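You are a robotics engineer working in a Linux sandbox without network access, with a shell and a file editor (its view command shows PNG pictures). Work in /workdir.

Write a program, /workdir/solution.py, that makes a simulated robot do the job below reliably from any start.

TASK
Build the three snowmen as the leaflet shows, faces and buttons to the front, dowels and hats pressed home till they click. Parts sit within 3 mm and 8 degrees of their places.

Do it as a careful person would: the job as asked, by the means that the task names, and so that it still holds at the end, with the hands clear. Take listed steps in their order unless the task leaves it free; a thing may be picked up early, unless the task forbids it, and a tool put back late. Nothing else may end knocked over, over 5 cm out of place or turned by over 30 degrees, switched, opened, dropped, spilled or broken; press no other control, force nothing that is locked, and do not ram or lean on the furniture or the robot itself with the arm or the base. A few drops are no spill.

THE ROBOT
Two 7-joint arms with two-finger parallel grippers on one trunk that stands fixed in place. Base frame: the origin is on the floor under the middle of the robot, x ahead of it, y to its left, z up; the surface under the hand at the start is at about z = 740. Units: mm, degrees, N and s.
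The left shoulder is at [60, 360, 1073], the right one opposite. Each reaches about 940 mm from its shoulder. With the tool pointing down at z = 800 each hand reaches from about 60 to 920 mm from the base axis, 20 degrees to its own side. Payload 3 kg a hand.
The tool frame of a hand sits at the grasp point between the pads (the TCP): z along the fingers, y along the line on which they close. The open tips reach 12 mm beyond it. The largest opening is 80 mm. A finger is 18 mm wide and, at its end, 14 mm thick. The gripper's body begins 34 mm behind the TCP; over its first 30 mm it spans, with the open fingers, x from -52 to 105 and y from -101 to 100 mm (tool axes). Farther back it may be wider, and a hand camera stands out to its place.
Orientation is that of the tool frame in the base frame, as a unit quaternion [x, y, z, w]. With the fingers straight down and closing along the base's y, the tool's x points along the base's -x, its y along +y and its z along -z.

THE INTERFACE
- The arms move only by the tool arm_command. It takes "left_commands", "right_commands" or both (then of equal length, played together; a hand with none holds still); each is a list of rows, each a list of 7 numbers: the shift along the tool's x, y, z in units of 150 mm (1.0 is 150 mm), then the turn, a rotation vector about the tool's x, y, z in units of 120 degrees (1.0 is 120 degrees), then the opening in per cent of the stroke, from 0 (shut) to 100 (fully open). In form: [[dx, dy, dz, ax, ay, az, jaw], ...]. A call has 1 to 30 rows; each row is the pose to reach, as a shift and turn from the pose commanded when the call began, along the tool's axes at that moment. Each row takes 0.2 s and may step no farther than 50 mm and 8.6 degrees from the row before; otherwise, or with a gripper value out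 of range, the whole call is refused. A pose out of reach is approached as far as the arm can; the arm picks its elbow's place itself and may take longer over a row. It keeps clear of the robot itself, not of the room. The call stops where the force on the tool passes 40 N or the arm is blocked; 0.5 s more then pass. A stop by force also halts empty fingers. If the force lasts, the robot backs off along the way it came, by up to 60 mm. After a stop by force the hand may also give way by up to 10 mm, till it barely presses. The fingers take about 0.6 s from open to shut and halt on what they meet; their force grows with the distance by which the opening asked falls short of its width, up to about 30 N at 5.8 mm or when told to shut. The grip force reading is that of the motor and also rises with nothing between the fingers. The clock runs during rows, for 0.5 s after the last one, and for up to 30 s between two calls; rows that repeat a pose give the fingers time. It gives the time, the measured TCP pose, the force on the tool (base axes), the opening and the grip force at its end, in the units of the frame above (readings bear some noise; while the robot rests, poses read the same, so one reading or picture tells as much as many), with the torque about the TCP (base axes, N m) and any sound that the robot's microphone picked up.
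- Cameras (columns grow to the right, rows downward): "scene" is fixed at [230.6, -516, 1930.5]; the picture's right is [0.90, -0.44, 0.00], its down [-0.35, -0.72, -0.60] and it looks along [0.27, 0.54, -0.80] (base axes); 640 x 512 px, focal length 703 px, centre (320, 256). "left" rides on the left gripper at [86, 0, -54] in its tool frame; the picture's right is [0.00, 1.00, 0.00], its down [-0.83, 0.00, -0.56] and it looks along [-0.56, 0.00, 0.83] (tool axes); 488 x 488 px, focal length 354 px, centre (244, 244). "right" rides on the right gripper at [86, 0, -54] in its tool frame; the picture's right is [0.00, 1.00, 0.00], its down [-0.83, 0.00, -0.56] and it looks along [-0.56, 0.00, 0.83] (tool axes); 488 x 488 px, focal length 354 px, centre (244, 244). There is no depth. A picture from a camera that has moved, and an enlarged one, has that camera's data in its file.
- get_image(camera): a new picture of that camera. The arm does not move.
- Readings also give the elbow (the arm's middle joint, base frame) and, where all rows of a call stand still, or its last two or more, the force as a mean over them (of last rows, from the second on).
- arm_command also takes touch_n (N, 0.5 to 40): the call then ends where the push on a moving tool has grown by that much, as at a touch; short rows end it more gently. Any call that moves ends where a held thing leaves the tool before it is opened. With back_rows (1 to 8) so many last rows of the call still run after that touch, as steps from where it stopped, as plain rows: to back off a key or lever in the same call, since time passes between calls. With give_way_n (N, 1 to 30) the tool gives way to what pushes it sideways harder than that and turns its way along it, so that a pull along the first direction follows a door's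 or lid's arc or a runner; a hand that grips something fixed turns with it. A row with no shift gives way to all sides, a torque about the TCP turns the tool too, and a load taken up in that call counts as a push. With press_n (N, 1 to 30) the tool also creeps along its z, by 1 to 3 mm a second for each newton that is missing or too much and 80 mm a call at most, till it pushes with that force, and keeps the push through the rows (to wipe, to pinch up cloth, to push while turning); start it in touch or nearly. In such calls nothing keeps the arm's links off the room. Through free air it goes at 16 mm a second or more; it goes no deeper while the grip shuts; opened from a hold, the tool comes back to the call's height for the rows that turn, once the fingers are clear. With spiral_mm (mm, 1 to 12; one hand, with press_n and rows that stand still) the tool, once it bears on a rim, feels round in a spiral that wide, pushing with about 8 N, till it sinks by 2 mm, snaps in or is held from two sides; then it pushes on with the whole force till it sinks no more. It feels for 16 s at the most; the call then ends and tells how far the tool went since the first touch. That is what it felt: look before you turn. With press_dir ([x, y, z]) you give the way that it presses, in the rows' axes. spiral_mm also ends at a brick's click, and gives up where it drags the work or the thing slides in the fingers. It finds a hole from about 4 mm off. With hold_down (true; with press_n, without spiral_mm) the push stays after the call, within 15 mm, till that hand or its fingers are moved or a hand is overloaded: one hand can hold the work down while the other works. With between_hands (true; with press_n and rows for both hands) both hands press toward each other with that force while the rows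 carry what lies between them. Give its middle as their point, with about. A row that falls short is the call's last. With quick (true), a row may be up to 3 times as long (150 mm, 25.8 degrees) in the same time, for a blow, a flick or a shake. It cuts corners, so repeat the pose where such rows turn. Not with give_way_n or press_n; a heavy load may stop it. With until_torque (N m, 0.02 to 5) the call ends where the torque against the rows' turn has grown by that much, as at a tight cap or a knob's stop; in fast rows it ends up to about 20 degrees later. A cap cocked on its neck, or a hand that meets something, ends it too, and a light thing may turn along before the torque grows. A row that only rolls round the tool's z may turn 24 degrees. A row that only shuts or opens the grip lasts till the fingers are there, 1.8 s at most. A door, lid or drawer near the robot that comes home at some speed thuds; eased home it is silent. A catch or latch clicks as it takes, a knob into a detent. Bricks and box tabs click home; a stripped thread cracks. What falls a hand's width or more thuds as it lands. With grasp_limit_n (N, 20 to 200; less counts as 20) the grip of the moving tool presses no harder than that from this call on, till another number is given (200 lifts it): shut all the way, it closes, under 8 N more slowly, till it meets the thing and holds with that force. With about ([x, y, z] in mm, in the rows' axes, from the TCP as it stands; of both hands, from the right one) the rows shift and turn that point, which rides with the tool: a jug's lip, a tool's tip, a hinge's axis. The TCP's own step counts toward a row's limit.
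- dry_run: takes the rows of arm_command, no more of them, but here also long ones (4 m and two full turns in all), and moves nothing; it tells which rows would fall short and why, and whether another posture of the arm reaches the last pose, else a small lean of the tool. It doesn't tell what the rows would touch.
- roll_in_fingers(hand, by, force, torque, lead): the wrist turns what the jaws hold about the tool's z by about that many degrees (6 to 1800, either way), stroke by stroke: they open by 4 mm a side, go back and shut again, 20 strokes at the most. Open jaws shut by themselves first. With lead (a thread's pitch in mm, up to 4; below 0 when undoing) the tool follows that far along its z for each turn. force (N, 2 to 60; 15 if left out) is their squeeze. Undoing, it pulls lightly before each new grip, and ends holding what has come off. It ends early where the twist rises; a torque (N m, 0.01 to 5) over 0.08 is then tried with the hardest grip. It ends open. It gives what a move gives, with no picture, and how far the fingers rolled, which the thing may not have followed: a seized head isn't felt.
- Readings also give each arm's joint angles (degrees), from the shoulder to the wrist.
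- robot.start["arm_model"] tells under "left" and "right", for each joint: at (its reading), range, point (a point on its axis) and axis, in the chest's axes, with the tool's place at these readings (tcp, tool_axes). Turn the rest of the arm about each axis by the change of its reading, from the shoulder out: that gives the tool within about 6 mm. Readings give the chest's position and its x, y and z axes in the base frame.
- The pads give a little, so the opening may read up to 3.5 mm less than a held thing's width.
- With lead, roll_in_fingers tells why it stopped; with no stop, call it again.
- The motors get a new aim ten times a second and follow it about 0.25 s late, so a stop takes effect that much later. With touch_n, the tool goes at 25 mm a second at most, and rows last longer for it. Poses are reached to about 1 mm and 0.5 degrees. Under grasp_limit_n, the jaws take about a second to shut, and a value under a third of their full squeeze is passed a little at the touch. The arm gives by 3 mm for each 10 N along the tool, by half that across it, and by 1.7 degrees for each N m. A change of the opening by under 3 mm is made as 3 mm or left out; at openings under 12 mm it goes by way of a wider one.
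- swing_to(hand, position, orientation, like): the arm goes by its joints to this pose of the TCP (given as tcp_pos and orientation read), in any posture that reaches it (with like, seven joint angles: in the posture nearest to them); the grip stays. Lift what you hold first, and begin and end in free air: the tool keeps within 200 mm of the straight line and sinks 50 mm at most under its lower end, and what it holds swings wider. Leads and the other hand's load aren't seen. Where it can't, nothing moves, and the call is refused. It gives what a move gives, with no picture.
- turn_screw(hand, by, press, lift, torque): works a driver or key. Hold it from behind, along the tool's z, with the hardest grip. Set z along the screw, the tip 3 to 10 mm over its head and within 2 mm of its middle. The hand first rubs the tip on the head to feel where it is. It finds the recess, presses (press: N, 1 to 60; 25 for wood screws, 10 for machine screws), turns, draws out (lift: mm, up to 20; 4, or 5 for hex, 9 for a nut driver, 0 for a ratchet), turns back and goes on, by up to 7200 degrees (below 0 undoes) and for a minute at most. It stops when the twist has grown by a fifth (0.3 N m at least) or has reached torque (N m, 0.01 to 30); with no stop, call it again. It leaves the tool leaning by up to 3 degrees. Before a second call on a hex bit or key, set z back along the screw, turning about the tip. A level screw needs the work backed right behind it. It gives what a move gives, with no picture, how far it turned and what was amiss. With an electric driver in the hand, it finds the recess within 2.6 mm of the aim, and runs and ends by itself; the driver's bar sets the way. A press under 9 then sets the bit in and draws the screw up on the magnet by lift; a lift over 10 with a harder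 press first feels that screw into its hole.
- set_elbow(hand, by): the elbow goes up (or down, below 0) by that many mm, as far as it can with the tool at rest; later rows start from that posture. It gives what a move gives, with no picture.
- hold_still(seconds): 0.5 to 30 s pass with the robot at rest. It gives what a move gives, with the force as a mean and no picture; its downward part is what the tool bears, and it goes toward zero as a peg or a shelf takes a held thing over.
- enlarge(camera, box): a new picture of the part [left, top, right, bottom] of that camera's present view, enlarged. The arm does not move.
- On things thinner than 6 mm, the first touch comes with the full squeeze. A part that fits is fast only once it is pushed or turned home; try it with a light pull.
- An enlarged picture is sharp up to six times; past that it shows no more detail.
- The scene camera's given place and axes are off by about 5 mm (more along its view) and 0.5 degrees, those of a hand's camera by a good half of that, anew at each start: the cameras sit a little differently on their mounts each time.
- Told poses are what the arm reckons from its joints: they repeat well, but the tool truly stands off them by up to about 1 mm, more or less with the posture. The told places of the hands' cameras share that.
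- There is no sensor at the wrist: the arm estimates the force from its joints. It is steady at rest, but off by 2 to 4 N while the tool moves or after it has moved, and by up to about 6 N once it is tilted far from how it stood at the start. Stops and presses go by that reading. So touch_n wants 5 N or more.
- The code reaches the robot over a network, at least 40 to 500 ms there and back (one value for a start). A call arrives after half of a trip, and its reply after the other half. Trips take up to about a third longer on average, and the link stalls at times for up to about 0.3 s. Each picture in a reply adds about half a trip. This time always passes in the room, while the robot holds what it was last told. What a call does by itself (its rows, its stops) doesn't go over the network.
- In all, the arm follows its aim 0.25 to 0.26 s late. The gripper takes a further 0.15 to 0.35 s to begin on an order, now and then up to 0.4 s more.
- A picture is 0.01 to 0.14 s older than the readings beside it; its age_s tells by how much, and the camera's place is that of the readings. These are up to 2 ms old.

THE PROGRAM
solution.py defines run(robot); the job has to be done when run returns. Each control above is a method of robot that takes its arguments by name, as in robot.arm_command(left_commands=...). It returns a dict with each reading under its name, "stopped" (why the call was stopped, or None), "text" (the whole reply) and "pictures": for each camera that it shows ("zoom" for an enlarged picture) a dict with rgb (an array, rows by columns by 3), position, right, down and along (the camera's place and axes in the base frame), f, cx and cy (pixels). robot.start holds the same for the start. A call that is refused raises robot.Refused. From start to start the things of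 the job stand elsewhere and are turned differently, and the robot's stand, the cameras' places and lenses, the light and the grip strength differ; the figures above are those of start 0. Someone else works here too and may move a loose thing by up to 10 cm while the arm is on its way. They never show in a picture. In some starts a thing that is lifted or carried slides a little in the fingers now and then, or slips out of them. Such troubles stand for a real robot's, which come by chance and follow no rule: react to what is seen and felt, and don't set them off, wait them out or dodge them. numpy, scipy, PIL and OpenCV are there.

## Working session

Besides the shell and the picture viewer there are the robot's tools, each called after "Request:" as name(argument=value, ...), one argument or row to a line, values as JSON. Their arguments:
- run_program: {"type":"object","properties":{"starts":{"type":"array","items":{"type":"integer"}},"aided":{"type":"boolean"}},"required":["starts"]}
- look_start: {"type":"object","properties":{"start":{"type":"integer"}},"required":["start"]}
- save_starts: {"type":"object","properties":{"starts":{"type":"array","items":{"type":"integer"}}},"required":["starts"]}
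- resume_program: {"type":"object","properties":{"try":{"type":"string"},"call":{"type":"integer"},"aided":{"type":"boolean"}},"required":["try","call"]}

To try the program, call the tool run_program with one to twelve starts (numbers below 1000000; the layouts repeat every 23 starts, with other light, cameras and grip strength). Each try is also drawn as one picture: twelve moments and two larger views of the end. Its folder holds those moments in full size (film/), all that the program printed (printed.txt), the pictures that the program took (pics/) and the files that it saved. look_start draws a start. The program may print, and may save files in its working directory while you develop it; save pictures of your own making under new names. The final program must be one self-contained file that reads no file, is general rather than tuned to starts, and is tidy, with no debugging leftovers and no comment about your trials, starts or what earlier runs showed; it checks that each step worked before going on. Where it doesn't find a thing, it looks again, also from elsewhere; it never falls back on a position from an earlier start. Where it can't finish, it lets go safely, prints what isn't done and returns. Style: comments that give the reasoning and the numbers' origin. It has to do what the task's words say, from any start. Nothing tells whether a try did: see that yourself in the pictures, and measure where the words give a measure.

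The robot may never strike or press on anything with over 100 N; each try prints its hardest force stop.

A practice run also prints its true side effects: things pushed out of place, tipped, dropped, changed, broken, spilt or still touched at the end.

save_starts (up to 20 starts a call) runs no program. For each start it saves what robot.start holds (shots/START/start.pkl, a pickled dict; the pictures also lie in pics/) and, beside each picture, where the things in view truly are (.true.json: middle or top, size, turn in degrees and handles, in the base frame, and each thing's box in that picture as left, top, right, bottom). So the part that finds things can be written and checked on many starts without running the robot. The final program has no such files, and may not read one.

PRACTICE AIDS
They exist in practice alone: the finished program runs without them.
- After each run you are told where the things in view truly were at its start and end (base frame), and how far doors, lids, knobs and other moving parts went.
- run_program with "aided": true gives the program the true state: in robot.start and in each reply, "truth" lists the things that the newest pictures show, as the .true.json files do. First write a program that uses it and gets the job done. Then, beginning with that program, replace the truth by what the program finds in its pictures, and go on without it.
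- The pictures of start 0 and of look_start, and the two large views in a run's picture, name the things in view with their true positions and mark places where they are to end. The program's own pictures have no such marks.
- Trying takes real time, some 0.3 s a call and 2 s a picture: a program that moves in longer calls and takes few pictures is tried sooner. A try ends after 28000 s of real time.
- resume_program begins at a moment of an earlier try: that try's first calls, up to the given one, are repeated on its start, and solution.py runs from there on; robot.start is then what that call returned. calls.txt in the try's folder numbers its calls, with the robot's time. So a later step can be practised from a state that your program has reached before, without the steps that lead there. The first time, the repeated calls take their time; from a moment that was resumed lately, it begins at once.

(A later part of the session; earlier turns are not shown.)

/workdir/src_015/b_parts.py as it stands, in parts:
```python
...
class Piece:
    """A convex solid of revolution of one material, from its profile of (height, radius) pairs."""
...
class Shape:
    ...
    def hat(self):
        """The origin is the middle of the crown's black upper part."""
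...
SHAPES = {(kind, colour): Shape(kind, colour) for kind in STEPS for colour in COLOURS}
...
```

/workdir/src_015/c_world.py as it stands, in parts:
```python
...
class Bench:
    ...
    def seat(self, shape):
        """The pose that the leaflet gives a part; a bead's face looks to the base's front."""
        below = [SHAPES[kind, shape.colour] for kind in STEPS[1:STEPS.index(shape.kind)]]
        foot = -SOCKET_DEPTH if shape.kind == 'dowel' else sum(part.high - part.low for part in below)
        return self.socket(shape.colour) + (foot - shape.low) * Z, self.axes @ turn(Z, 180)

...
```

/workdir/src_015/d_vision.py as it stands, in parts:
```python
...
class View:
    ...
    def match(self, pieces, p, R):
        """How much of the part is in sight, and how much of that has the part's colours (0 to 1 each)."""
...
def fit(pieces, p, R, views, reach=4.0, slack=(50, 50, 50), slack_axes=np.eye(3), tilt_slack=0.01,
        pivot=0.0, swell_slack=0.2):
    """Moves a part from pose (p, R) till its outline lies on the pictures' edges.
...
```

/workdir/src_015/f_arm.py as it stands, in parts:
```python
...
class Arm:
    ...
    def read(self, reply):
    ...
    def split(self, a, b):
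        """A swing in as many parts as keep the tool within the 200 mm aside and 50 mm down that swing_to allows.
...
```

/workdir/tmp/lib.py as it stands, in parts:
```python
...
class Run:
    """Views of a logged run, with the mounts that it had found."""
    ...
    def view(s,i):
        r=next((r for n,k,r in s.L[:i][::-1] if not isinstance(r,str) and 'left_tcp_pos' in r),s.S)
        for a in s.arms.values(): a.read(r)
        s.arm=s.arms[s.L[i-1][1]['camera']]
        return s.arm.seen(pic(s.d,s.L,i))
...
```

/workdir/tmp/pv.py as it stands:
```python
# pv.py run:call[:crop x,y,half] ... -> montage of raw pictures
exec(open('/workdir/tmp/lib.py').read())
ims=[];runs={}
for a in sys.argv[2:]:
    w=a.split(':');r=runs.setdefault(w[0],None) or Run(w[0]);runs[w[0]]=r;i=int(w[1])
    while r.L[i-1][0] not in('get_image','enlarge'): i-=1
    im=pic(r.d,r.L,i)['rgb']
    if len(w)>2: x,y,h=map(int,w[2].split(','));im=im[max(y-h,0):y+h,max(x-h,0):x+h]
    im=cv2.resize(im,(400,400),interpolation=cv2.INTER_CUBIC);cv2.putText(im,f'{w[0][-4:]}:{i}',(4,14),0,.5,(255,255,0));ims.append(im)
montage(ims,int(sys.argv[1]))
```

```bash
cd /workdir && grep -n "180 degrees\|sits" runs/015_start*/printed.txt runs/015_start*/dev.txt | cut -c1-220; cat src/c_world.py
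```

```text
runs/015_start34/printed.txt:3:The blue belly: it sits 0.0 mm high and 180 degrees turned
runs/015_start34/dev.txt:207:[566-569] t896 inspect blue belly [600.   37.7 818.9] tilt 180.0 yaw -112.2 | T [600.0, 38.0, 819.0] 180 68.0 high 0.0 it sits 0.0 mm high and 180 degrees turned


# ---------------------------------------------------------------- the bench, and what may collide

class Box:
    """A box from its x, y and z ranges, turned by `lean` degrees about y through its middle."""

    def __init__(self, x, y, z, lean=0.0):
        ranges = np.array([x, y, z], float)
        self.middle, self.half, self.axes = ranges.mean(axis=1), np.abs(np.diff(ranges)[:, 0]) / 2, turn(Y, lean)

    def distance(self, points):
        """Distance of points from the box; below zero inside it."""
        beyond = np.abs((points - self.middle) @ self.axes) - self.half
        outside = np.maximum(beyond, 0)
        return np.sqrt(np.einsum('...i,...i', outside, outside)) + np.minimum(beyond.max(axis=-1), 0)

    def entry(self, origin, rays, grown=0.0):
        """How far along each ray from the origin the box begins; inf where the ray passes it."""
        start, rays = (origin - self.middle) @ self.axes, rays @ self.axes + 1e-9
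        a, b = (-self.half - grown - start) / rays, (self.half + grown - start) / rays
        near, far = np.minimum(a, b).max(axis=-1), np.maximum(a, b).min(axis=-1)
        return np.where((near < far) & (near > 0), near, np.inf)

    def grid(self, spacing=np.inf):
        """Its corners, and points along its edges."""
        ticks = [np.linspace(-1, 1, 2 + int(2 * half / spacing)) for half in self.half]
        points = np.stack(np.meshgrid(*ticks), axis=-1).reshape(-1, 3)
        return self.middle + (points[(np.abs(points) == 1).sum(axis=1) >= 2] * self.half) @ self.axes.T


# The fixed furniture, measured in pictures from the middle of the snowmen's base (x back, y left).
TABLE_TOP, BASE_TOP = 740.0, 770.0
SURFACES = [Box((-1000, 1000), (-1500, 1500), (0, TABLE_TOP)),
            Box((-113, 210), (-440, 440), (0, 749)),                          # work board
            Box((-40, 40), (-130, 130), (0, BASE_TOP)),
            *(Box((137, 153), (y - 8, y + 8), (0, 756)) for y in (-70, 0, 70))]  # the scarves' stands
RACK_TOP, RACK_FLOOR, RACK_HOLES = 772.0, 753.0, (-379.5, -319.5, -259.5)
RACK = Box((127, 163), (-407, -231), (0, RACK_TOP))
OBSTACLES = [RACK,
             Box((-52, 52), (-145, 145), (0, 761)),                           # stops round the base
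             Box((-1000, 1000), (524, 900), (0, 2500)),                       # left wall
             Box((433, 900), (-1500, 1500), (0, 2500)),                       # back wall
             Box((303, 363), (-252, 135), (712, 1012), lean=28.7),            # leaflet
             Box((265, 500), (-1500, 300), (1020, 1115)),                     # chalk shelf
             Box((-700, 60), (425, 600), (1255, 1350)),                       # coat pegs
             Box((225, 430), (265, 465), (0, 775)),                           # crumpled cloth
             Box((235, 400), (325, 410), (0, 805)),
             Box((262, 400), (305, 430), (0, 848)),
             Box((-20, 430), (-900, -455), (0, 790))]                         # towel
TABLE_RANGE = np.array([(-375, 430), (-620, 520)])

# The hand in its tool frame: the spans that the robot tells, refined from pictures.
HAND = [Box((-20.5, 20.5), (-101, 101), (-56, -34)), Box((-26, 26), (-101, 101), (-80, -56)),
        Box((-32, 32), (-104, 101), (-107, -80)), Box((-45, 45), (-45, 45), (-160, -107)),
        Box((-32, 32), (-104, 84), (-145, -107)), Box((-52, -20), (-16, 16), (-80, -44)),
        Box((81, 105), (-13, 13), (-76, -52), lean=-34),                      # camera
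        Box((28, 84), (-5, 5), (-86.5, -76.5), lean=-22)]                     # its stalk
HAND_POINTS = np.vstack([box.grid(30) for box in HAND])
CAMERA_PLACE, CAMERA_LEAN = np.array([86.0, 0, -54]), 34.2
WIDEST = 80.0
TRUNK = np.array([(0, 0, z, 70.0) for z in range(700, 1300, 50)])


def fingers(gap):
    """The two fingertips and the two finger bodies at that opening."""
    return [Box(x, side * (gap / 2 + np.array(y)), z) for side in (-1, 1)
            for x, y, z in [((-9, 9), (0, 14), (-6, 12)), ((-10.5, 10.5), (3, 26), (-34, -6))]]


def hand_axes(azimuth, pitch, roll=0.0):
    """Tool axes with the camera's side toward `azimuth` and the fingers leaning that way by `pitch`."""
    return turn(Z, azimuth) @ turn(X, roll) @ turn(-Y, pitch) @ np.diag([1.0, -1, -1])


def carried(balls, p, R):
    """Spheres (x, y, z, radius) given in a frame, at one or many poses of that frame."""
    centres = np.asarray(p)[..., None, :] + balls[:, :3] @ np.swapaxes(R, -1, -2)
    return np.concatenate([centres, np.broadcast_to(balls[:, 3:], centres.shape[:-1] + (1,))], axis=-1)


def between(balls, others):
    """Least distance of each set of spheres (n, m, 4) from the other spheres."""
    flat = balls.reshape(-1, 4)
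    apart = cdist(flat[:, :3], others[:, :3]) - flat[:, 3:] - others[:, 3]
    return apart.reshape(len(balls), -1).min(axis=1, initial=FAR)


FAR = 60.0      # clearances beyond this are of no interest


class Thing:
    """A part on the bench. Till a bead's spots are seen, its shape is a guess by size and its turn is open."""

    def __init__(self, shape, p, R):
        self.shape, self.p, self.R = shape, p, R
        self.named = self.oriented = not shape.is_bead
        self.built = self.clicked = False
        self.pixel = np.inf         # pixel size (mm) of the finest picture that has placed it
        self.hint = None            # the way its face seemed to look in a distant picture
        self.expected = None        # the orientation in which the hand has set it down
        self.examined = False       # whether it has been looked at closely where it now lies
        self.moves = 0              # how often it has been set down anew

    def balls(self):
        return carried(self.shape.balls if self.oriented else self.shape.balls[:1], self.p, self.R)


class Bench:
    """Where the base and the parts are."""

    def __init__(self):
        self.origin, self.axes = np.zeros(3), np.eye(3)
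        self.things = []

    def local(self, points):
        return (points - self.origin) @ self.axes

    def point(self, x, y, z):
        return self.origin + self.axes @ np.array([x, y, z], float)

    def socket(self, colour):
        return self.point(0, SOCKET_ALONG[colour], BASE_TOP)

    def ground(self, points):
        """Height of the surface under the points."""
        xy = self.local(points)[..., :2]
        return np.max([(box.middle[2] + box.half[2]) * (np.abs(xy - box.middle[:2]) < box.half[:2]).all(axis=-1)
                       for box in SURFACES], axis=0)

    def on_table(self, points):
        xy = self.local(points)[..., :2]
        return ((xy > TABLE_RANGE[:, 0]) & (xy < TABLE_RANGE[:, 1])).all(axis=-1)

    def seat(self, shape):
        """The pose that the leaflet gives a part; a bead's face looks to the base's front."""
        below = [SHAPES[kind, shape.colour] for kind in STEPS[1:STEPS.index(shape.kind)]]
        foot = -SOCKET_DEPTH if shape.kind == 'dowel' else sum(part.high - part.low for part in below)
        return self.socket(shape.colour) + (foot - shape.low) * Z, self.axes @ turn(Z, 180)

    def known(self, shape):
        return next((thing for thing in self.things if thing.named and thing.shape is shape), None)

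    def stack(self, colour):
        """The parts that a snowman has so far, in the leaflet's order."""
        return sorted((thing for thing in self.things if thing.built and thing.shape.colour == colour),
                      key=lambda thing: STEPS.index(thing.shape.kind))

    def engaged(self, thing, depth=2.0):
        """Whether a part is on its dowel, or a dowel in its socket, by that many mm at least."""
        shape, seat = thing.shape, self.seat(thing.shape)[0]
        mouth = BASE_TOP if shape.kind == 'dowel' else BASE_TOP - SOCKET_DEPTH + DOWEL_LENGTH[shape.colour]
        return np.linalg.norm((thing.p - seat)[:2]) < 7 and seat[2] - 8 < thing.p[2] < mouth - shape.low - depth

    def balls(self, skip=()):
        return np.vstack([np.zeros((0, 4))] + [thing.balls() for thing in self.things if thing not in skip])

    def room(self, balls, boxes=SURFACES + OBSTACLES):
        """Least distance of each set of spheres (n, m, 4) from the furniture."""
        centres, radii = self.local(balls[..., :3]), balls[..., 3]
        middles = centres.mean(axis=1)
        extent = (np.linalg.norm(centres - middles[:, None], axis=2) + radii).max(axis=1)
        least = np.full(len(balls), FAR)
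        for box in boxes:
            near = box.distance(middles) - extent < least
            least[near] = np.minimum(least[near], (box.distance(centres[near]) - radii[near]).min(axis=1))
        return least

    def hand_room(self, p, R, gap, skip=()):
        """Least distance of the hand, at each pose, from the furniture and the parts."""
        boxes = HAND + fingers(gap)
        points = np.vstack([HAND_POINTS] + [box.grid(10) for box in boxes[len(HAND):]])
        least = self.room(carried(np.column_stack([points, np.zeros(len(points))]), p, R))
        balls = self.balls(skip)
        pose, ball = np.nonzero(cdist(p - 55 * R[:, :, 2], balls[:, :3]) - balls[:, 3] < 140 + least[:, None])
        local = np.einsum('ni,nij->nj', balls[ball, :3] - p[pose], R[pose])
        np.minimum.at(least, pose, np.min([box.distance(local) for box in boxes], axis=0) - balls[ball, 3])
        return least
```

```bash
cd /workdir && grep -n "blue belly" runs/015_start34/dev.txt | grep -v survey | cut -c1-190
```

```text
181:[485-492] t772 examine blue belly [709.9 625.9 757. ] tilt 90.0 yaw -43.8 | T [709.0, 627.0, 756.0] 90 53.0
182:[492-500] t786 grasp blue belly left on_the_table cost 104 [95, 51, 0] hold [-3.2  0.   5.9] w 31.1/32.0
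187:[506-508] t798 release blue belly [560.2 384.1 765. ] tilt 113.0 yaw 49.5 | T [565.0, 383.0, 765.0] 67 51.0
189:[508-520] t815 examine blue belly [565.2 381.7 765.8] tilt 113.0 yaw 49.8 | T [565.0, 383.0, 765.0] 67 51.0
190:[520-528] t831 grasp blue belly left on_the_table cost 40 [55, 51, 0] hold [-0.1  0.   6.1] w 31.5/32.0
195:[535-537] t845 release blue belly [420.2 224.9 756. ] tilt 42.1 yaw 61.7 | T [420.0, 225.0, 756.0] 139 -137.0
197:[537-547] t857 examine blue belly [419.7 224.6 756.7] tilt 42.0 yaw 59.8 | T [420.0, 225.0, 756.0] 139 -137.0
198:[547-554] t871 grasp blue belly left on_its_seat cost 15 [-160, 6, 6] hold [-0.1  0.   6.2] w 31.3/32.0
205:[564-566] t892 release blue belly [600.2  37.4 820.4] tilt 0.2 yaw -90.2 | T [600.0, 38.0, 819.0] 180 68.0
207:[566-569] t896 inspect blue belly [600.   37.7 818.9] tilt 180.0 yaw -112.2 | T [600.0, 38.0, 819.0] 180 68.0 high 0.0 it sits 0.0 mm high and 180 degrees turned
208:[569-574] t912 grasp blue belly left on_the_table cost 52 [-5, 57, 0] hold [0.1 0.  6.1] w 30.7/32.0
213:[580-582] t931 release blue belly [419.  223.8 756. ] tilt 90.0 yaw -105.0 | T [420.0, 225.0, 756.0] 90 165.0
215:[582-591] t944 examine blue belly [419.6 223.6 756. ] tilt 90.0 yaw -102.7 | T [420.0, 225.0, 756.0] 90 165.0
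216:[591-599] t957 grasp blue belly left on_its_seat cost 33 [-96, -33, -11] hold [3.4 0.  6.1] w 31.1/32.0
222:[608-610] t979 release blue belly [600.6  37.8 821.2] tilt 0.6 yaw -89.9 | T [601.0, 39.0, 819.0] 0 -89.0
224:[610-612] t981 inspect blue belly [600.   37.7 818.9] tilt 0.0 yaw -89.5 | T [601.0, 39.0, 819.0] 0 -89.0 high 0.0 None
225:[479-612] t981 build blue belly True
272:[716-718] t1137 inspect blue belly [600.   37.7 818.9] tilt 0.0 yaw -89.0 | T [601.0, 39.0, 819.0] 0 -89.0 high 0.0 None
273:[716-718] t1137 build blue belly True
```

```bash
cd /workdir && for r in 24 29 30 31 34 35 36 37 38 39 40 44; do echo "== $r $(grep calibrate runs/015_start$r/dev.txt | sed 's/.*\] \[\(.*\) 0\. *\].*/\1/' | tr '\n' '|')"; grep lean_of runs/015_start$r/dev.txt | sed 's/.*lean_of \(.\)[a-z]* hat \[\(.*\)\] tilt.*| T \[\(.*\)\] \([0-9]*\) .* lean \(.*\)/\1 \5 (\3 t\4)/; s/\.0,/,/g' | cut -c1-40 | tr '\n' ';'; echo; done; ls runs/015_start31 | head -20
```

```text
== 24 650.7 174.6  |650.5 174.1  |
r 0.0 (651, 261, 913.0 t0);g 0.0 (651, 170, 894.0 t1);[830-832] t1341 lean_of blue hat [650.5 ;r 0.0 (651, 261, 913.0 t0);g 0.0 (651, 170, 894.0 t1);[839-841] t1354 lean_of blue hat [650.5 ;
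== 29 650.  224.4  |649.5 224.7  |
r 1.5 (648, 311, 913.0 t1);g 0.7 (649, 222, 894.0 t0);[696-698] t1343 lean_of blue hat [647.5 ;[709-711] t1371 lean_of blue hat [649.5 ;r 1.3 (649, 311, 913.0 t0);g 0.7 (649, 221, 894.0 t0);[715-717] t1378 lean_of blue hat [651.2 ;
== 30 649.5 223.5  |649.6 224.5  |
r 2.8 (647, 309, 913.0 t1);r 0.0 (649, 312, 913.0 t0);g 1.7 (649, 220, 894.0 t0);b 0.9 (665, -59, 759.0 t0);g 1.7 (649, 220, 894.0 t0);r 0.0 (649, 312, 913.0 t0);b 0.9 (665, -59, 759.0 t0);
== 31 600.2 123.3  |599.4 124.5  |
r 2.6 (597, 210, 913.0 t1);r 1.9 (597, 213, 913.0 t1);g 1.3 (601, 123, 894.0 t1);b 3.6 (615, -159, 759.0 t0);b 1.4 (615, -159, 759.0 t0);g 2.8 (601, 122, 894.0 t1);g 0.8 (599, 121, 894.0 t0);b 0.9 (615, -159, 759.0 t0);r 0.9 (598, 213, 913.0 t1);
== 34 600.2 123.3  |599.9 124.2  |
r 1.8 (600, 209, 913.0 t1);r 1.2 (599, 212, 913.0 t1);g 1.4 (600, 120, 894.0 t1);[1010-1012] t1626 lean_of blue hat [598.;[1012-1017] t1634 lean_of blue hat [598.;[1026-1028] t1655 lean_of blue hat [600.;r 1.1 (599, 212, 913.0 t1);g 1.6 (600, 121, 894.0 t0);
== 35 649.7 125.9  |649.6 124.6  |
r 0.8 (649, 211, 913.0 t0);g 2.3 (647, 119, 894.0 t1);g 0.0 (650, 120, 894.0 t0);[658-660] t1177 lean_of blue hat [647.6 ;[671-673] t1205 lean_of blue hat [648.8 ;r 0.5 (649, 210, 913.0 t0);g 0.8 (650, 120, 894.0 t0);[677-679] t1212 lean_of blue hat [649.6 ;
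== 36 650.2 123.5  |650.2 124.7  |
r 0.7 (651, 212, 913.0 t0);g 2.0 (648, 123, 894.0 t1);g 0.2 (650, 122, 894.0 t0);b 0.0 (662, 84, 935.0 t1);r 0.7 (651, 212, 913.0 t0);b 4.2 (662, 84, 935.0 t1);b 0.1 (662, 84, 935.0 t1);g 1.0 (651, 122, 894.0 t0);
== 37 650.6 175.1  |649.2 174.6  |
r 2.4 (647, 261, 913.0 t1);r 0.0 (649, 261, 913.0 t0);g 0.4 (649, 170, 894.0 t0);[675-677] t1151 lean_of blue hat [647.9 ;[688-690] t1177 lean_of blue hat [649.6 ;g 0.4 (649, 170, 894.0 t0);r 0.0 (649, 261, 913.0 t0);[694-696] t1183 lean_of blue hat [649.6 ;
== 38 599.9 125.6  |599.7 125.1  |
r 1.8 (599, 211, 913.0 t0);g 0.0 (600, 122, 894.0 t0);b 0.0 (612, -168, 759.0 t0);b 0.0 (612, -168, 759.0 t0);r 1.8 (599, 211, 913.0 t0);g 0.0 (600, 122, 894.0 t0);
== 39 650.5 174.5  |649.4 174.3  |
r 1.3 (649, 261, 913.0 t0);g 2.0 (648, 170, 894.0 t1);g 0.0 (650, 169, 894.0 t1);b 0.0 (665, -109, 759.0 t0);g 1.6 (650, 169, 894.0 t1);b 1.0 (665, -109, 759.0 t0);r 1.0 (650, 261, 913.0 t0);
== 40 650.  124.1  |650.1 124.5  |
r 0.6 (650, 211, 913.0 t0);g 0.8 (651, 120, 894.0 t0);b 1.6 (651, 39, 877.0 t0);g 1.2 (651, 120, 894.0 t0);r 0.6 (650, 211, 913.0 t0);b 0.6 (651, 39, 877.0 t0);
== 44 601.  123.9  |600.3 124.6  |
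r 1.3 (600, 210, 913.0 t0);g 2.4 (598, 121, 894.0 t1);g 0.0 (599, 120, 894.0 t1);[707-709] t1209 lean_of blue hat [598.6 ;[720-722] t1237 lean_of blue hat [600.6 ;r 1.3 (600, 210, 913.0 t0);[724-726] t1243 lean_of blue hat [600.6 ;g 0.0 (599, 120, 894.0 t0);
calls.txt
dev.txt
film
film.png
log.pkl
pics
printed.txt
snap.pkl
solution.py
```

```bash
cd /workdir && grep -H "lean 0.0" runs/015_start*/dev.txt | sed 's/runs.\(015_start[0-9]*\).dev.txt:\[[0-9]*-\([0-9]*\)\].*/\1:\2/' | tr '\n' ' '; python3 tmp/pv.py 4 $(grep -H "lean 0.0" runs/015_start*/dev.txt | sed 's/runs.\(015_start[0-9]*\).dev.txt:\[[0-9]*-\([0-9]*\)\].*/\1:\2/' | awk 'NR%3==0' | head -8)
```

```text
015_start24:782 015_start24:809 015_start24:832 015_start24:837 015_start24:839 015_start24:841 015_start29:711 015_start30:715 015_start30:780 015_start35:634 015_start36:762 015_start37:629 015_start37:690 015_start37:694 015_start37:696 015_start38:643 015_start38:668 015_start38:673 015_start38:677 015_start39:666 015_start39:689 015_start44:685 015_start44:722 015_start44:726 015_start44:728 
```

View /workdir/tmp/g.png

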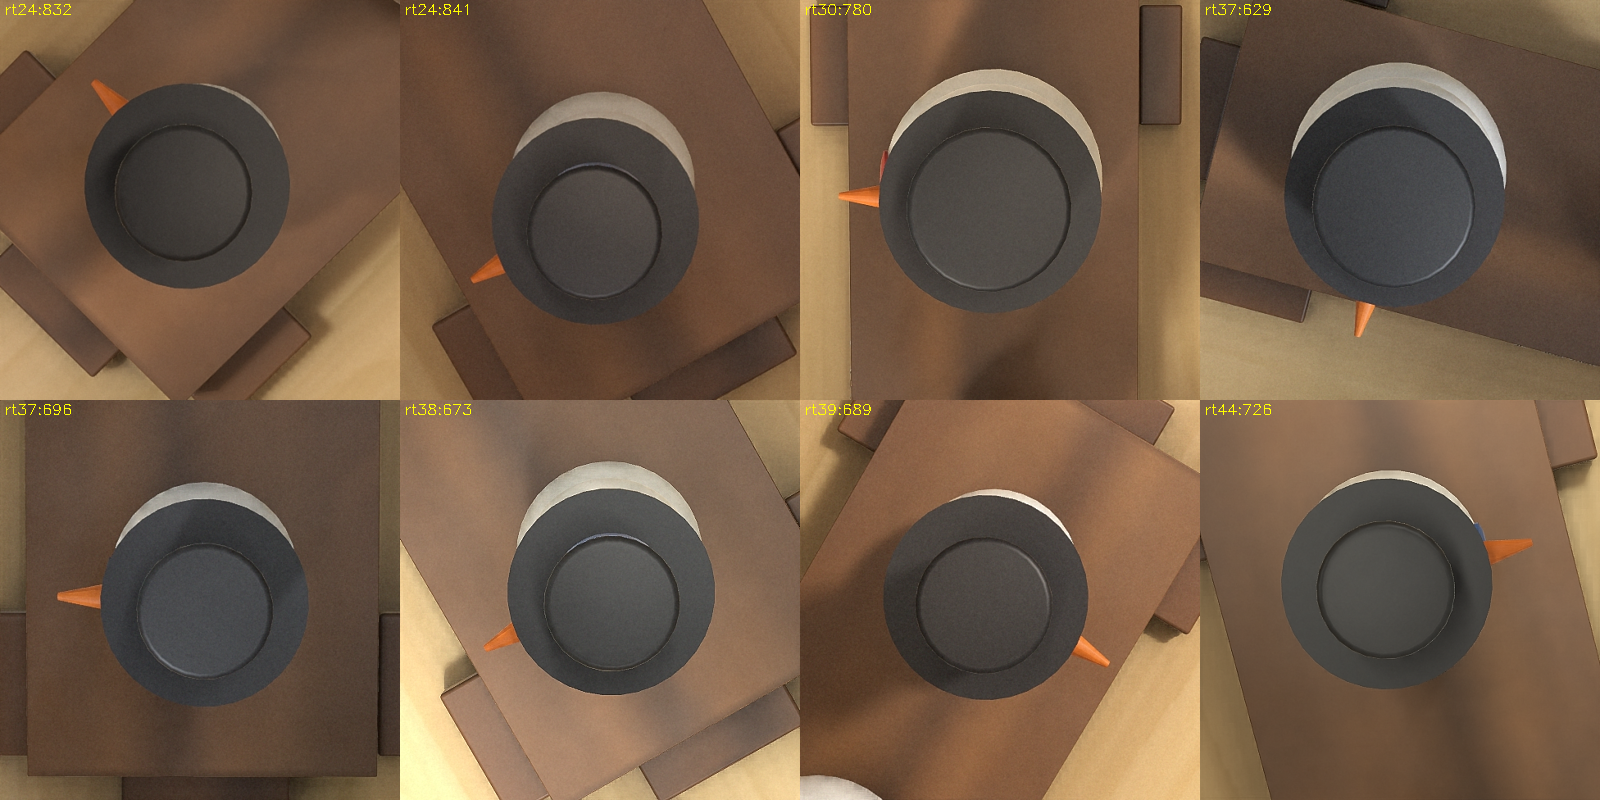

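```bash
cd /workdir && cat > tmp/t31.py <<'E'
exec(open('/workdir/tmp/lib.py').read())
E_=[]
for s in (24,29,30,31,34,35,36,37,38,39,40,44):
    r=Run(f'015_start{s}');b=r.bench;out=[]
    for l in open(r.d+'/dev.txt'):
        m=re.match(r'\[\d+-(\d+)\] t\d+ lean_of (\w+) hat.* lean (\S+)',l)
        if not m: continue
        i=int(m[1]);sh=SHAPES['hat',m[2]];seat=b.seat(sh)[0];v=r.view(i)
        res=fit([Piece(None,sh.pieces[0].profile)],seat,np.eye(3),[v],5.0,(5,5,0.5),swell_slack=.4)
        T=[t for t in r.L[i-1][2].get('truth') or [] if t['name'].split()[0]==m[2] and 'hat' in t['name']]
        e=(res.p[:2]-T[0]['centre'][:2]) if T else None
        if T: E_.append(e)
        out.append(f"{m[2][0]}{r.arm.side[0]} {m[3]}>{np.linalg.norm((res.p-seat)[:2]):.1f} s{res.support:.1f} {e.round(1) if T else ''}")
    print(s,'; '.join(out))
E_=np.array(E_);print(E_.mean(0),E_.std(0))
E
python3 tmp/t31.py
```

```text
24 rr 0.0>0.9 s1.0 [-0.3  0.5]; gr 0.0>0.7 s1.0 [0.  0.2]; br 0.0>2.4 s1.0 ; rl 0.0>0.9 s1.0 [-0.1  0.4]; gl 0.0>2.6 s0.5 [-1.4  3. ]; bl 0.0>2.1 s1.0 
29 rr 1.5>1.5 s1.0 [0.  0.4]; gr 0.7>0.8 s1.0 [-0.2 -0.6]; br 2.3>2.3 s1.0 ; bl 0.0>1.7 s1.0 ; rl 1.3>1.4 s1.0 [-0.9  0.1]; gl 0.7>1.3 s1.0 [ 0.2 -1.1]; bl 1.8>1.6 s1.0 
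30 rr 2.8>2.8 s1.0 [0.3 0. ]; rl 0.0>0.4 s1.0 [-0.1 -1.3]; gr 1.7>1.7 s1.0 [-0.9  0.2]; br 0.9>0.9 s1.0 ; gl 1.7>2.5 s1.0 [-1.2 -0.7]; rl 0.0>0.6 s1.0 [-0.1 -1.5]; bl 0.9>2.3 s1.0 
31 rr 2.6>2.6 s1.0 [-0.7  0.9]; rl 1.9>1.9 s1.0 [ 1.6 -0.1]; gr 1.3>1.3 s1.0 [-1.1 -0.8]; br 3.6>3.6 s1.0 ; bl 1.4>1.4 s1.0 ; gl 2.8>2.8 s1.0 [ 1.2 -0.8]; gl 0.8>0.8 s1.0 [-0.1 -0.7]; bl 0.9>0.9 s1.0 ; rl 0.9>0.8 s1.0 [ 0.2 -1.7]
34 rr 1.8>1.9 s1.0 [0.9 0.2]; rl 1.2>1.2 s1.0 [-0.2 -0.6]; gr 1.4>1.4 s1.0 [-1.4  0.9]; br 1.2>1.2 s1.0 ; bl 2.1>2.1 s1.0 ; bl 0.7>0.7 s1.0 ; rl 1.1>1.1 s1.0 [-0.3 -1.2]; gl 1.6>1.6 s1.0 [-1.  -1.6]
35 rr 0.8>0.9 s1.0 [-0.2 -0.4]; gr 2.3>2.2 s1.0 [1.2 0.4]; gl 0.0>0.8 s1.0 [-0.1  0.3]; br 2.3>2.6 s1.0 ; bl 1.1>1.0 s1.0 ; rl 0.5>0.4 s1.0 [0.5 1.5]; gl 0.8>0.8 s1.0 [0.1 0.4]; bl 0.5>0.4 s1.0 
36 rr 0.7>0.5 s1.0 [-0.5 -0.3]; gr 2.0>2.0 s1.0 [ 0.4 -0.9]; gl 0.2>0.4 s1.0 [ 0.2 -1.2]; br 0.0>3.2 s1.0 ; rl 0.7>0.2 s1.0 [-0.6 -0.8]; bl 4.2>4.2 s1.0 ; bl 0.1>0.1 s1.0 ; gl 1.0>0.9 s1.0 [ 0.  -0.4]
37 rr 2.4>2.4 s1.0 [-0.5 -0.6]; rl 0.0>1.2 s1.0 [-1.2  0.6]; gr 0.4>0.5 s1.0 [0.2 0.6]; br 1.9>1.9 s1.0 ; bl 0.0>1.1 s1.0 ; gl 0.4>1.2 s1.0 [ 0.2 -0.1]; rl 0.0>1.4 s0.6 [-1.4  0.7]; bl 0.0>0.9 s1.0 
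38 rr 1.8>1.7 s1.0 [-0.9 -0.1]; gr 0.0>1.0 s1.0 [0.3 0.4]; br 0.0>2.5 s1.0 ; bl 0.0>2.2 s1.0 ; rl 1.8>1.1 s1.0 [-0.5  0.7]; gl 0.0>1.5 s1.0 [0.6 0.8]
39 rr 1.3>1.4 s1.0 [-0.5  0. ]; gr 2.0>2.1 s1.0 [-0.6  0.1]; gl 0.0>0.9 s0.5 [-0.8  2.7]; br 0.0>1.1 s1.0 ; gl 1.6>1.7 s0.5 [-0.8  3.5]; bl 1.0>1.1 s1.0 ; rl 1.0>1.0 s0.9 [-0.7  0.6]
40 rr 0.6>0.6 s1.0 [-0.4  0.5]; gr 0.8>0.8 s1.0 [-0.2  0.6]; br 1.6>1.6 s1.0 [ 0.8 -0.8]; gl 1.2>1.3 s1.0 [-0.  0.]; rl 0.6>0.2 s1.0 [ 0.1 -0.1]; bl 0.6>0.8 s1.0 [-0. -1.]
44 rr 1.3>1.3 s1.0 [ 0.2 -0.1]; gr 2.4>2.4 s1.0 [-0.  -0.4]; gl 0.0>2.7 s1.0 [-1.3  0.4]; br 3.2>3.1 s1.0 ; bl 0.0>1.6 s1.0 ; rl 1.3>1.8 s1.0 [ 1.  -0.4]; bl 0.0>1.6 s1.0 ; gl 0.0>1.1 s1.0 [0.9 0. ]
[-0.17  0.02] [0.69 0.99]
```

```bash
cd /workdir && cat exp/one.py; cat tmp/ed.py; cat tmp/t16.py; sed -n 55,100p src/e_find.py; grep -h "left the tool\|slipped" runs/01[2-5]*/printed.txt | cut -c1-80 | sort | uniq -c
```

```text
_work=Job.work
def work(self,to_do):
    y=self.robot.start['left_tcp_pos'][1]
    colour={454:'red',409:'green',253:'blue',349:'red',316:'green',360:'blue'}.get(int(y),'red')
    to_do[:]=[s for s in to_do if s.colour==colour]
    _work(self,to_do)
Job.work=work
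LIMIT[:]=[600,8]
def sub(path,a,b):
    path='/workdir/src/'+path
    s=open(path).read(); assert s.count(a)==1,(path,s.count(a),a); open(path,'w').write(s.replace(a,b))
def cut(path,a,b,new):
    path='/workdir/src/'+path
    s=open(path).read(); i=s.index(a); j=s.index(b,i) if b else len(s); open(path,'w').write(s[:i]+new+s[j:])
exec(open('/workdir/tmp/lib.py').read())
class Fake:
    def __init__(s,k): s.start=start(k)
def world(k,rng):
    r=Fake(k);b=Bench();L,R=Arm(r,'left',b),Arm(r,'right',b);L.other,R.other=R,L;T=truth(k)
    for col,dy in(('red',0),('green',-70),('blue',70)):
        if f'{col} scarf ring' in T: o=np.array(T[f'{col} scarf ring']['centre'])*[1,1,0]-[145,dy+.5,0]
    b.origin=o;th={}
    for n,t in T.items():
        w=n.split()
        if w[2] in BEADS:
            s=SHAPES[w[2],w[0]];Rr=turn(Z,t['yaw']-90)@turn(Y,t['tilt'])@turn(Z,rng.uniform(0,360) if 0<t['tilt']<180 else 0)
            p=np.array(t['centre'])-(w[2]=='head')*5.5*Rr[:,0];p[2]=b.ground(p)+s.stand(Rr);x=Thing(s,p,Rr);x.named=x.oriented=True;th[s]=x
    for c,y,ys,h in zip(COLOURS,(-319.5,-379.5,-259.5),(0,-70,70),((15,-360),(-5,-210),(15,-285))):
        s=SHAPES['dowel',c];th[s]=Thing(s,b.point(145,y,753-s.low),np.eye(3))
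        s=SHAPES['scarf',c];th[s]=Thing(s,b.point(145,ys,760),np.eye(3))
        s=SHAPES['hat',c];th[s]=Thing(s,b.point(*h,749-s.low),np.eye(3))
    b.things=list(th.values())
    for a,p in((L,(400,480,1050.)),(R,(480,-300,1050.))):
        a.park=a.postures(np.array([p]),hand_axes(180,0)[None])[0][0];put(a,a.park)
    return b,L,R,th
def put(a,q): a.q=q;(a.p,),(a.R,)=a.chain.tool(q)
def lean(R): return [int(round(x)) for x in(np.degrees(np.arctan2(R[1,0],R[0,0])),np.degrees(np.arctan2(R[2,0],-R[2,2])),90-angle(R[2],Y))]
if __name__=='__main__':
  import os;ONLY=os.environ.get('ONLY');V=len(sys.argv)==2 or ONLY
  for k in map(int,sys.argv[1:]):
    b,L,R,th=world(k,np.random.default_rng(k));t0=time.time();out=[]
    for kind in STEPS:
        for c in COLOURS:
            s=SHAPES[kind,c]
            if s not in th:
                x=Thing(s,*b.seat(s));x.named=x.oriented=x.built=True;b.things.append(x);out.append('-');continue
            if ONLY and s.name not in ONLY:
                x=th[s];x.p,x.R=b.seat(s);x.built=True;continue
            x=th[s];a=L if b.local(x.p)[1]>-140 else R;put(a.other,a.other.park);tag=''
            for it in range(5):
                t=time.time();P=plan_move(a,x)
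                if P is None: tag+='X';break
                try: n1=len(a.route(P.pick.posture))
                except Trouble: n1=0;tag+='r'
                put(a,P.pick.posture);a.held=x;a.hold=P.hold.p,P.hold.R;a.jaw=a.width=P.width
                h=Holds(P.hold.p[None],P.hold.R[None],0)
                ch=P.destination(a,x,h,P.gap).best()
                try: n2=len(a.route(ch.posture))
                except Trouble: n2=0;tag+='R'
                if V: print(s.name,P.destination.__name__,'cost %.1f'%P.cost,'tilt',round(angle(x.R[:,2],Z)),lean(P.pick.R),P.hold.p.round(1),'->',lean(ch.R),b.local(ch.p).round(),'%.1f'%ch.cost,'room %.1f %.1f'%(b.hand_room(P.pick.p[None],P.pick.R[None],P.gap)[0],b.hand_room(ch.p[None],ch.R[None],P.gap,[x])[0]),n1,n2,'%.1fs'%(time.time()-t))
                put(a,ch.posture);a.held=None;a.jaw=a.width=80;x.p,x.R=ch.p+ch.R@P.hold.p,ch.R@P.hold.R
                if P.destination is on_its_seat: x.built=True;tag+='%d'%P.cost;break
                x.moves+=1;tag+='s'
            out.append(tag)
    print(k,' '.join(out),'%.0fs'%(time.time()-t0),flush=True)
    rays, ground = view.ray(uv), view.at_height(uv, TABLE_TOP + 10)
    free = bench.on_table(ground) & (rays[..., 2] < -0.3)
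    for box in OBSTACLES:
        if box.middle[2] + box.half[2] > RACK_TOP:
            entry = box.entry(bench.local(view.eye), rays @ bench.axes, grown=6)
            free &= entry > np.linalg.norm(ground - view.eye, axis=-1)
    free = cv2.resize(free.astype(np.uint8), view.size.tolist(), interpolation=cv2.INTER_NEAREST)
    balls = bench.balls() + (0, 0, 0, 2.5)
    view.discs(free, balls, np.zeros(len(balls)))
    for thing in bench.things:
        view.paint(free, thing.p + thing.shape.points @ thing.R.T, 0)
    return (free > 0) & (view.robot == 0)


def resting(bench, view, uv, stand):
    """Where an origin seen at that pixel is, if it stands so high over a surface; one place for each surface."""
    places = []
    for top in sorted({box.middle[2] + box.half[2] for box in SURFACES}):
        place = view.at_height(uv, top + stand)
        if bench.on_table(place) and bench.ground(place) <= top and (bench.ground(place + circle(7, 6)) == top).any():
            places.append(place)
    return places


def size_up(bench, views, p, radius, reach):
    """The bead whose size suits a round outline near p, with its place on the surface under it."""
    uv, found = views[0].project(p), []
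    for shape in sorted(BEAD_SHAPES, key=lambda shape: abs(shape.radius - radius))[:1]:
        for place in resting(bench, views[0], uv, 0.93 * shape.radius):
            for _ in range(2):
                result = fit(shape.pieces, place, np.eye(3), views, reach, (20, 20, 1.5), swell_slack=5)
                measured = shape.radius + result.swell
                before, shape = shape, min(BEAD_SHAPES, key=lambda shape: abs(shape.radius - measured))
                place = views[0].at_height(views[0].project(result.p), place[2] + shape.radius - before.radius)
            found.append((result.support, shape, result.p))
    return max(found, key=lambda entry: entry[0], default=(0, None, None))


def discover_beads(bench, view, free):
    white = ((view.share['white'] > 0.5) & free).astype(np.uint8)
    filled = np.zeros_like(white)
    cv2.drawContours(filled, cv2.findContours(cv2.morphologyEx(white, cv2.MORPH_OPEN, np.ones((5, 5))),
                                              cv2.RETR_EXTERNAL, cv2.CHAIN_APPROX_SIMPLE)[0], -1, 1, -1)
    depth = cv2.distanceTransform(filled, cv2.DIST_L2, 5)
    for _ in range(14):
        _, pixels, _, uv = cv2.minMaxLoc(depth)
      1 The blue belly: stopped (left hand): the held thing left the tool; the commanded
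      1 The blue head: stopped (left hand): the held thing left the tool; the commanded 
      1 The green head: stopped (left hand): the held thing left the tool; the commanded
      1 The green scarf: stopped (left hand): the held thing left the tool; the commande
      1 The red ball: it has slipped out
      2 The red ball: stopped (left hand): the held thing left the tool; the commanded p
      1 The red belly: stopped (right hand): the held thing left the tool; the commanded
      1 The red hat: stopped (right hand): the held thing left the tool; the commanded p
      2 The red scarf: it has slipped out
```

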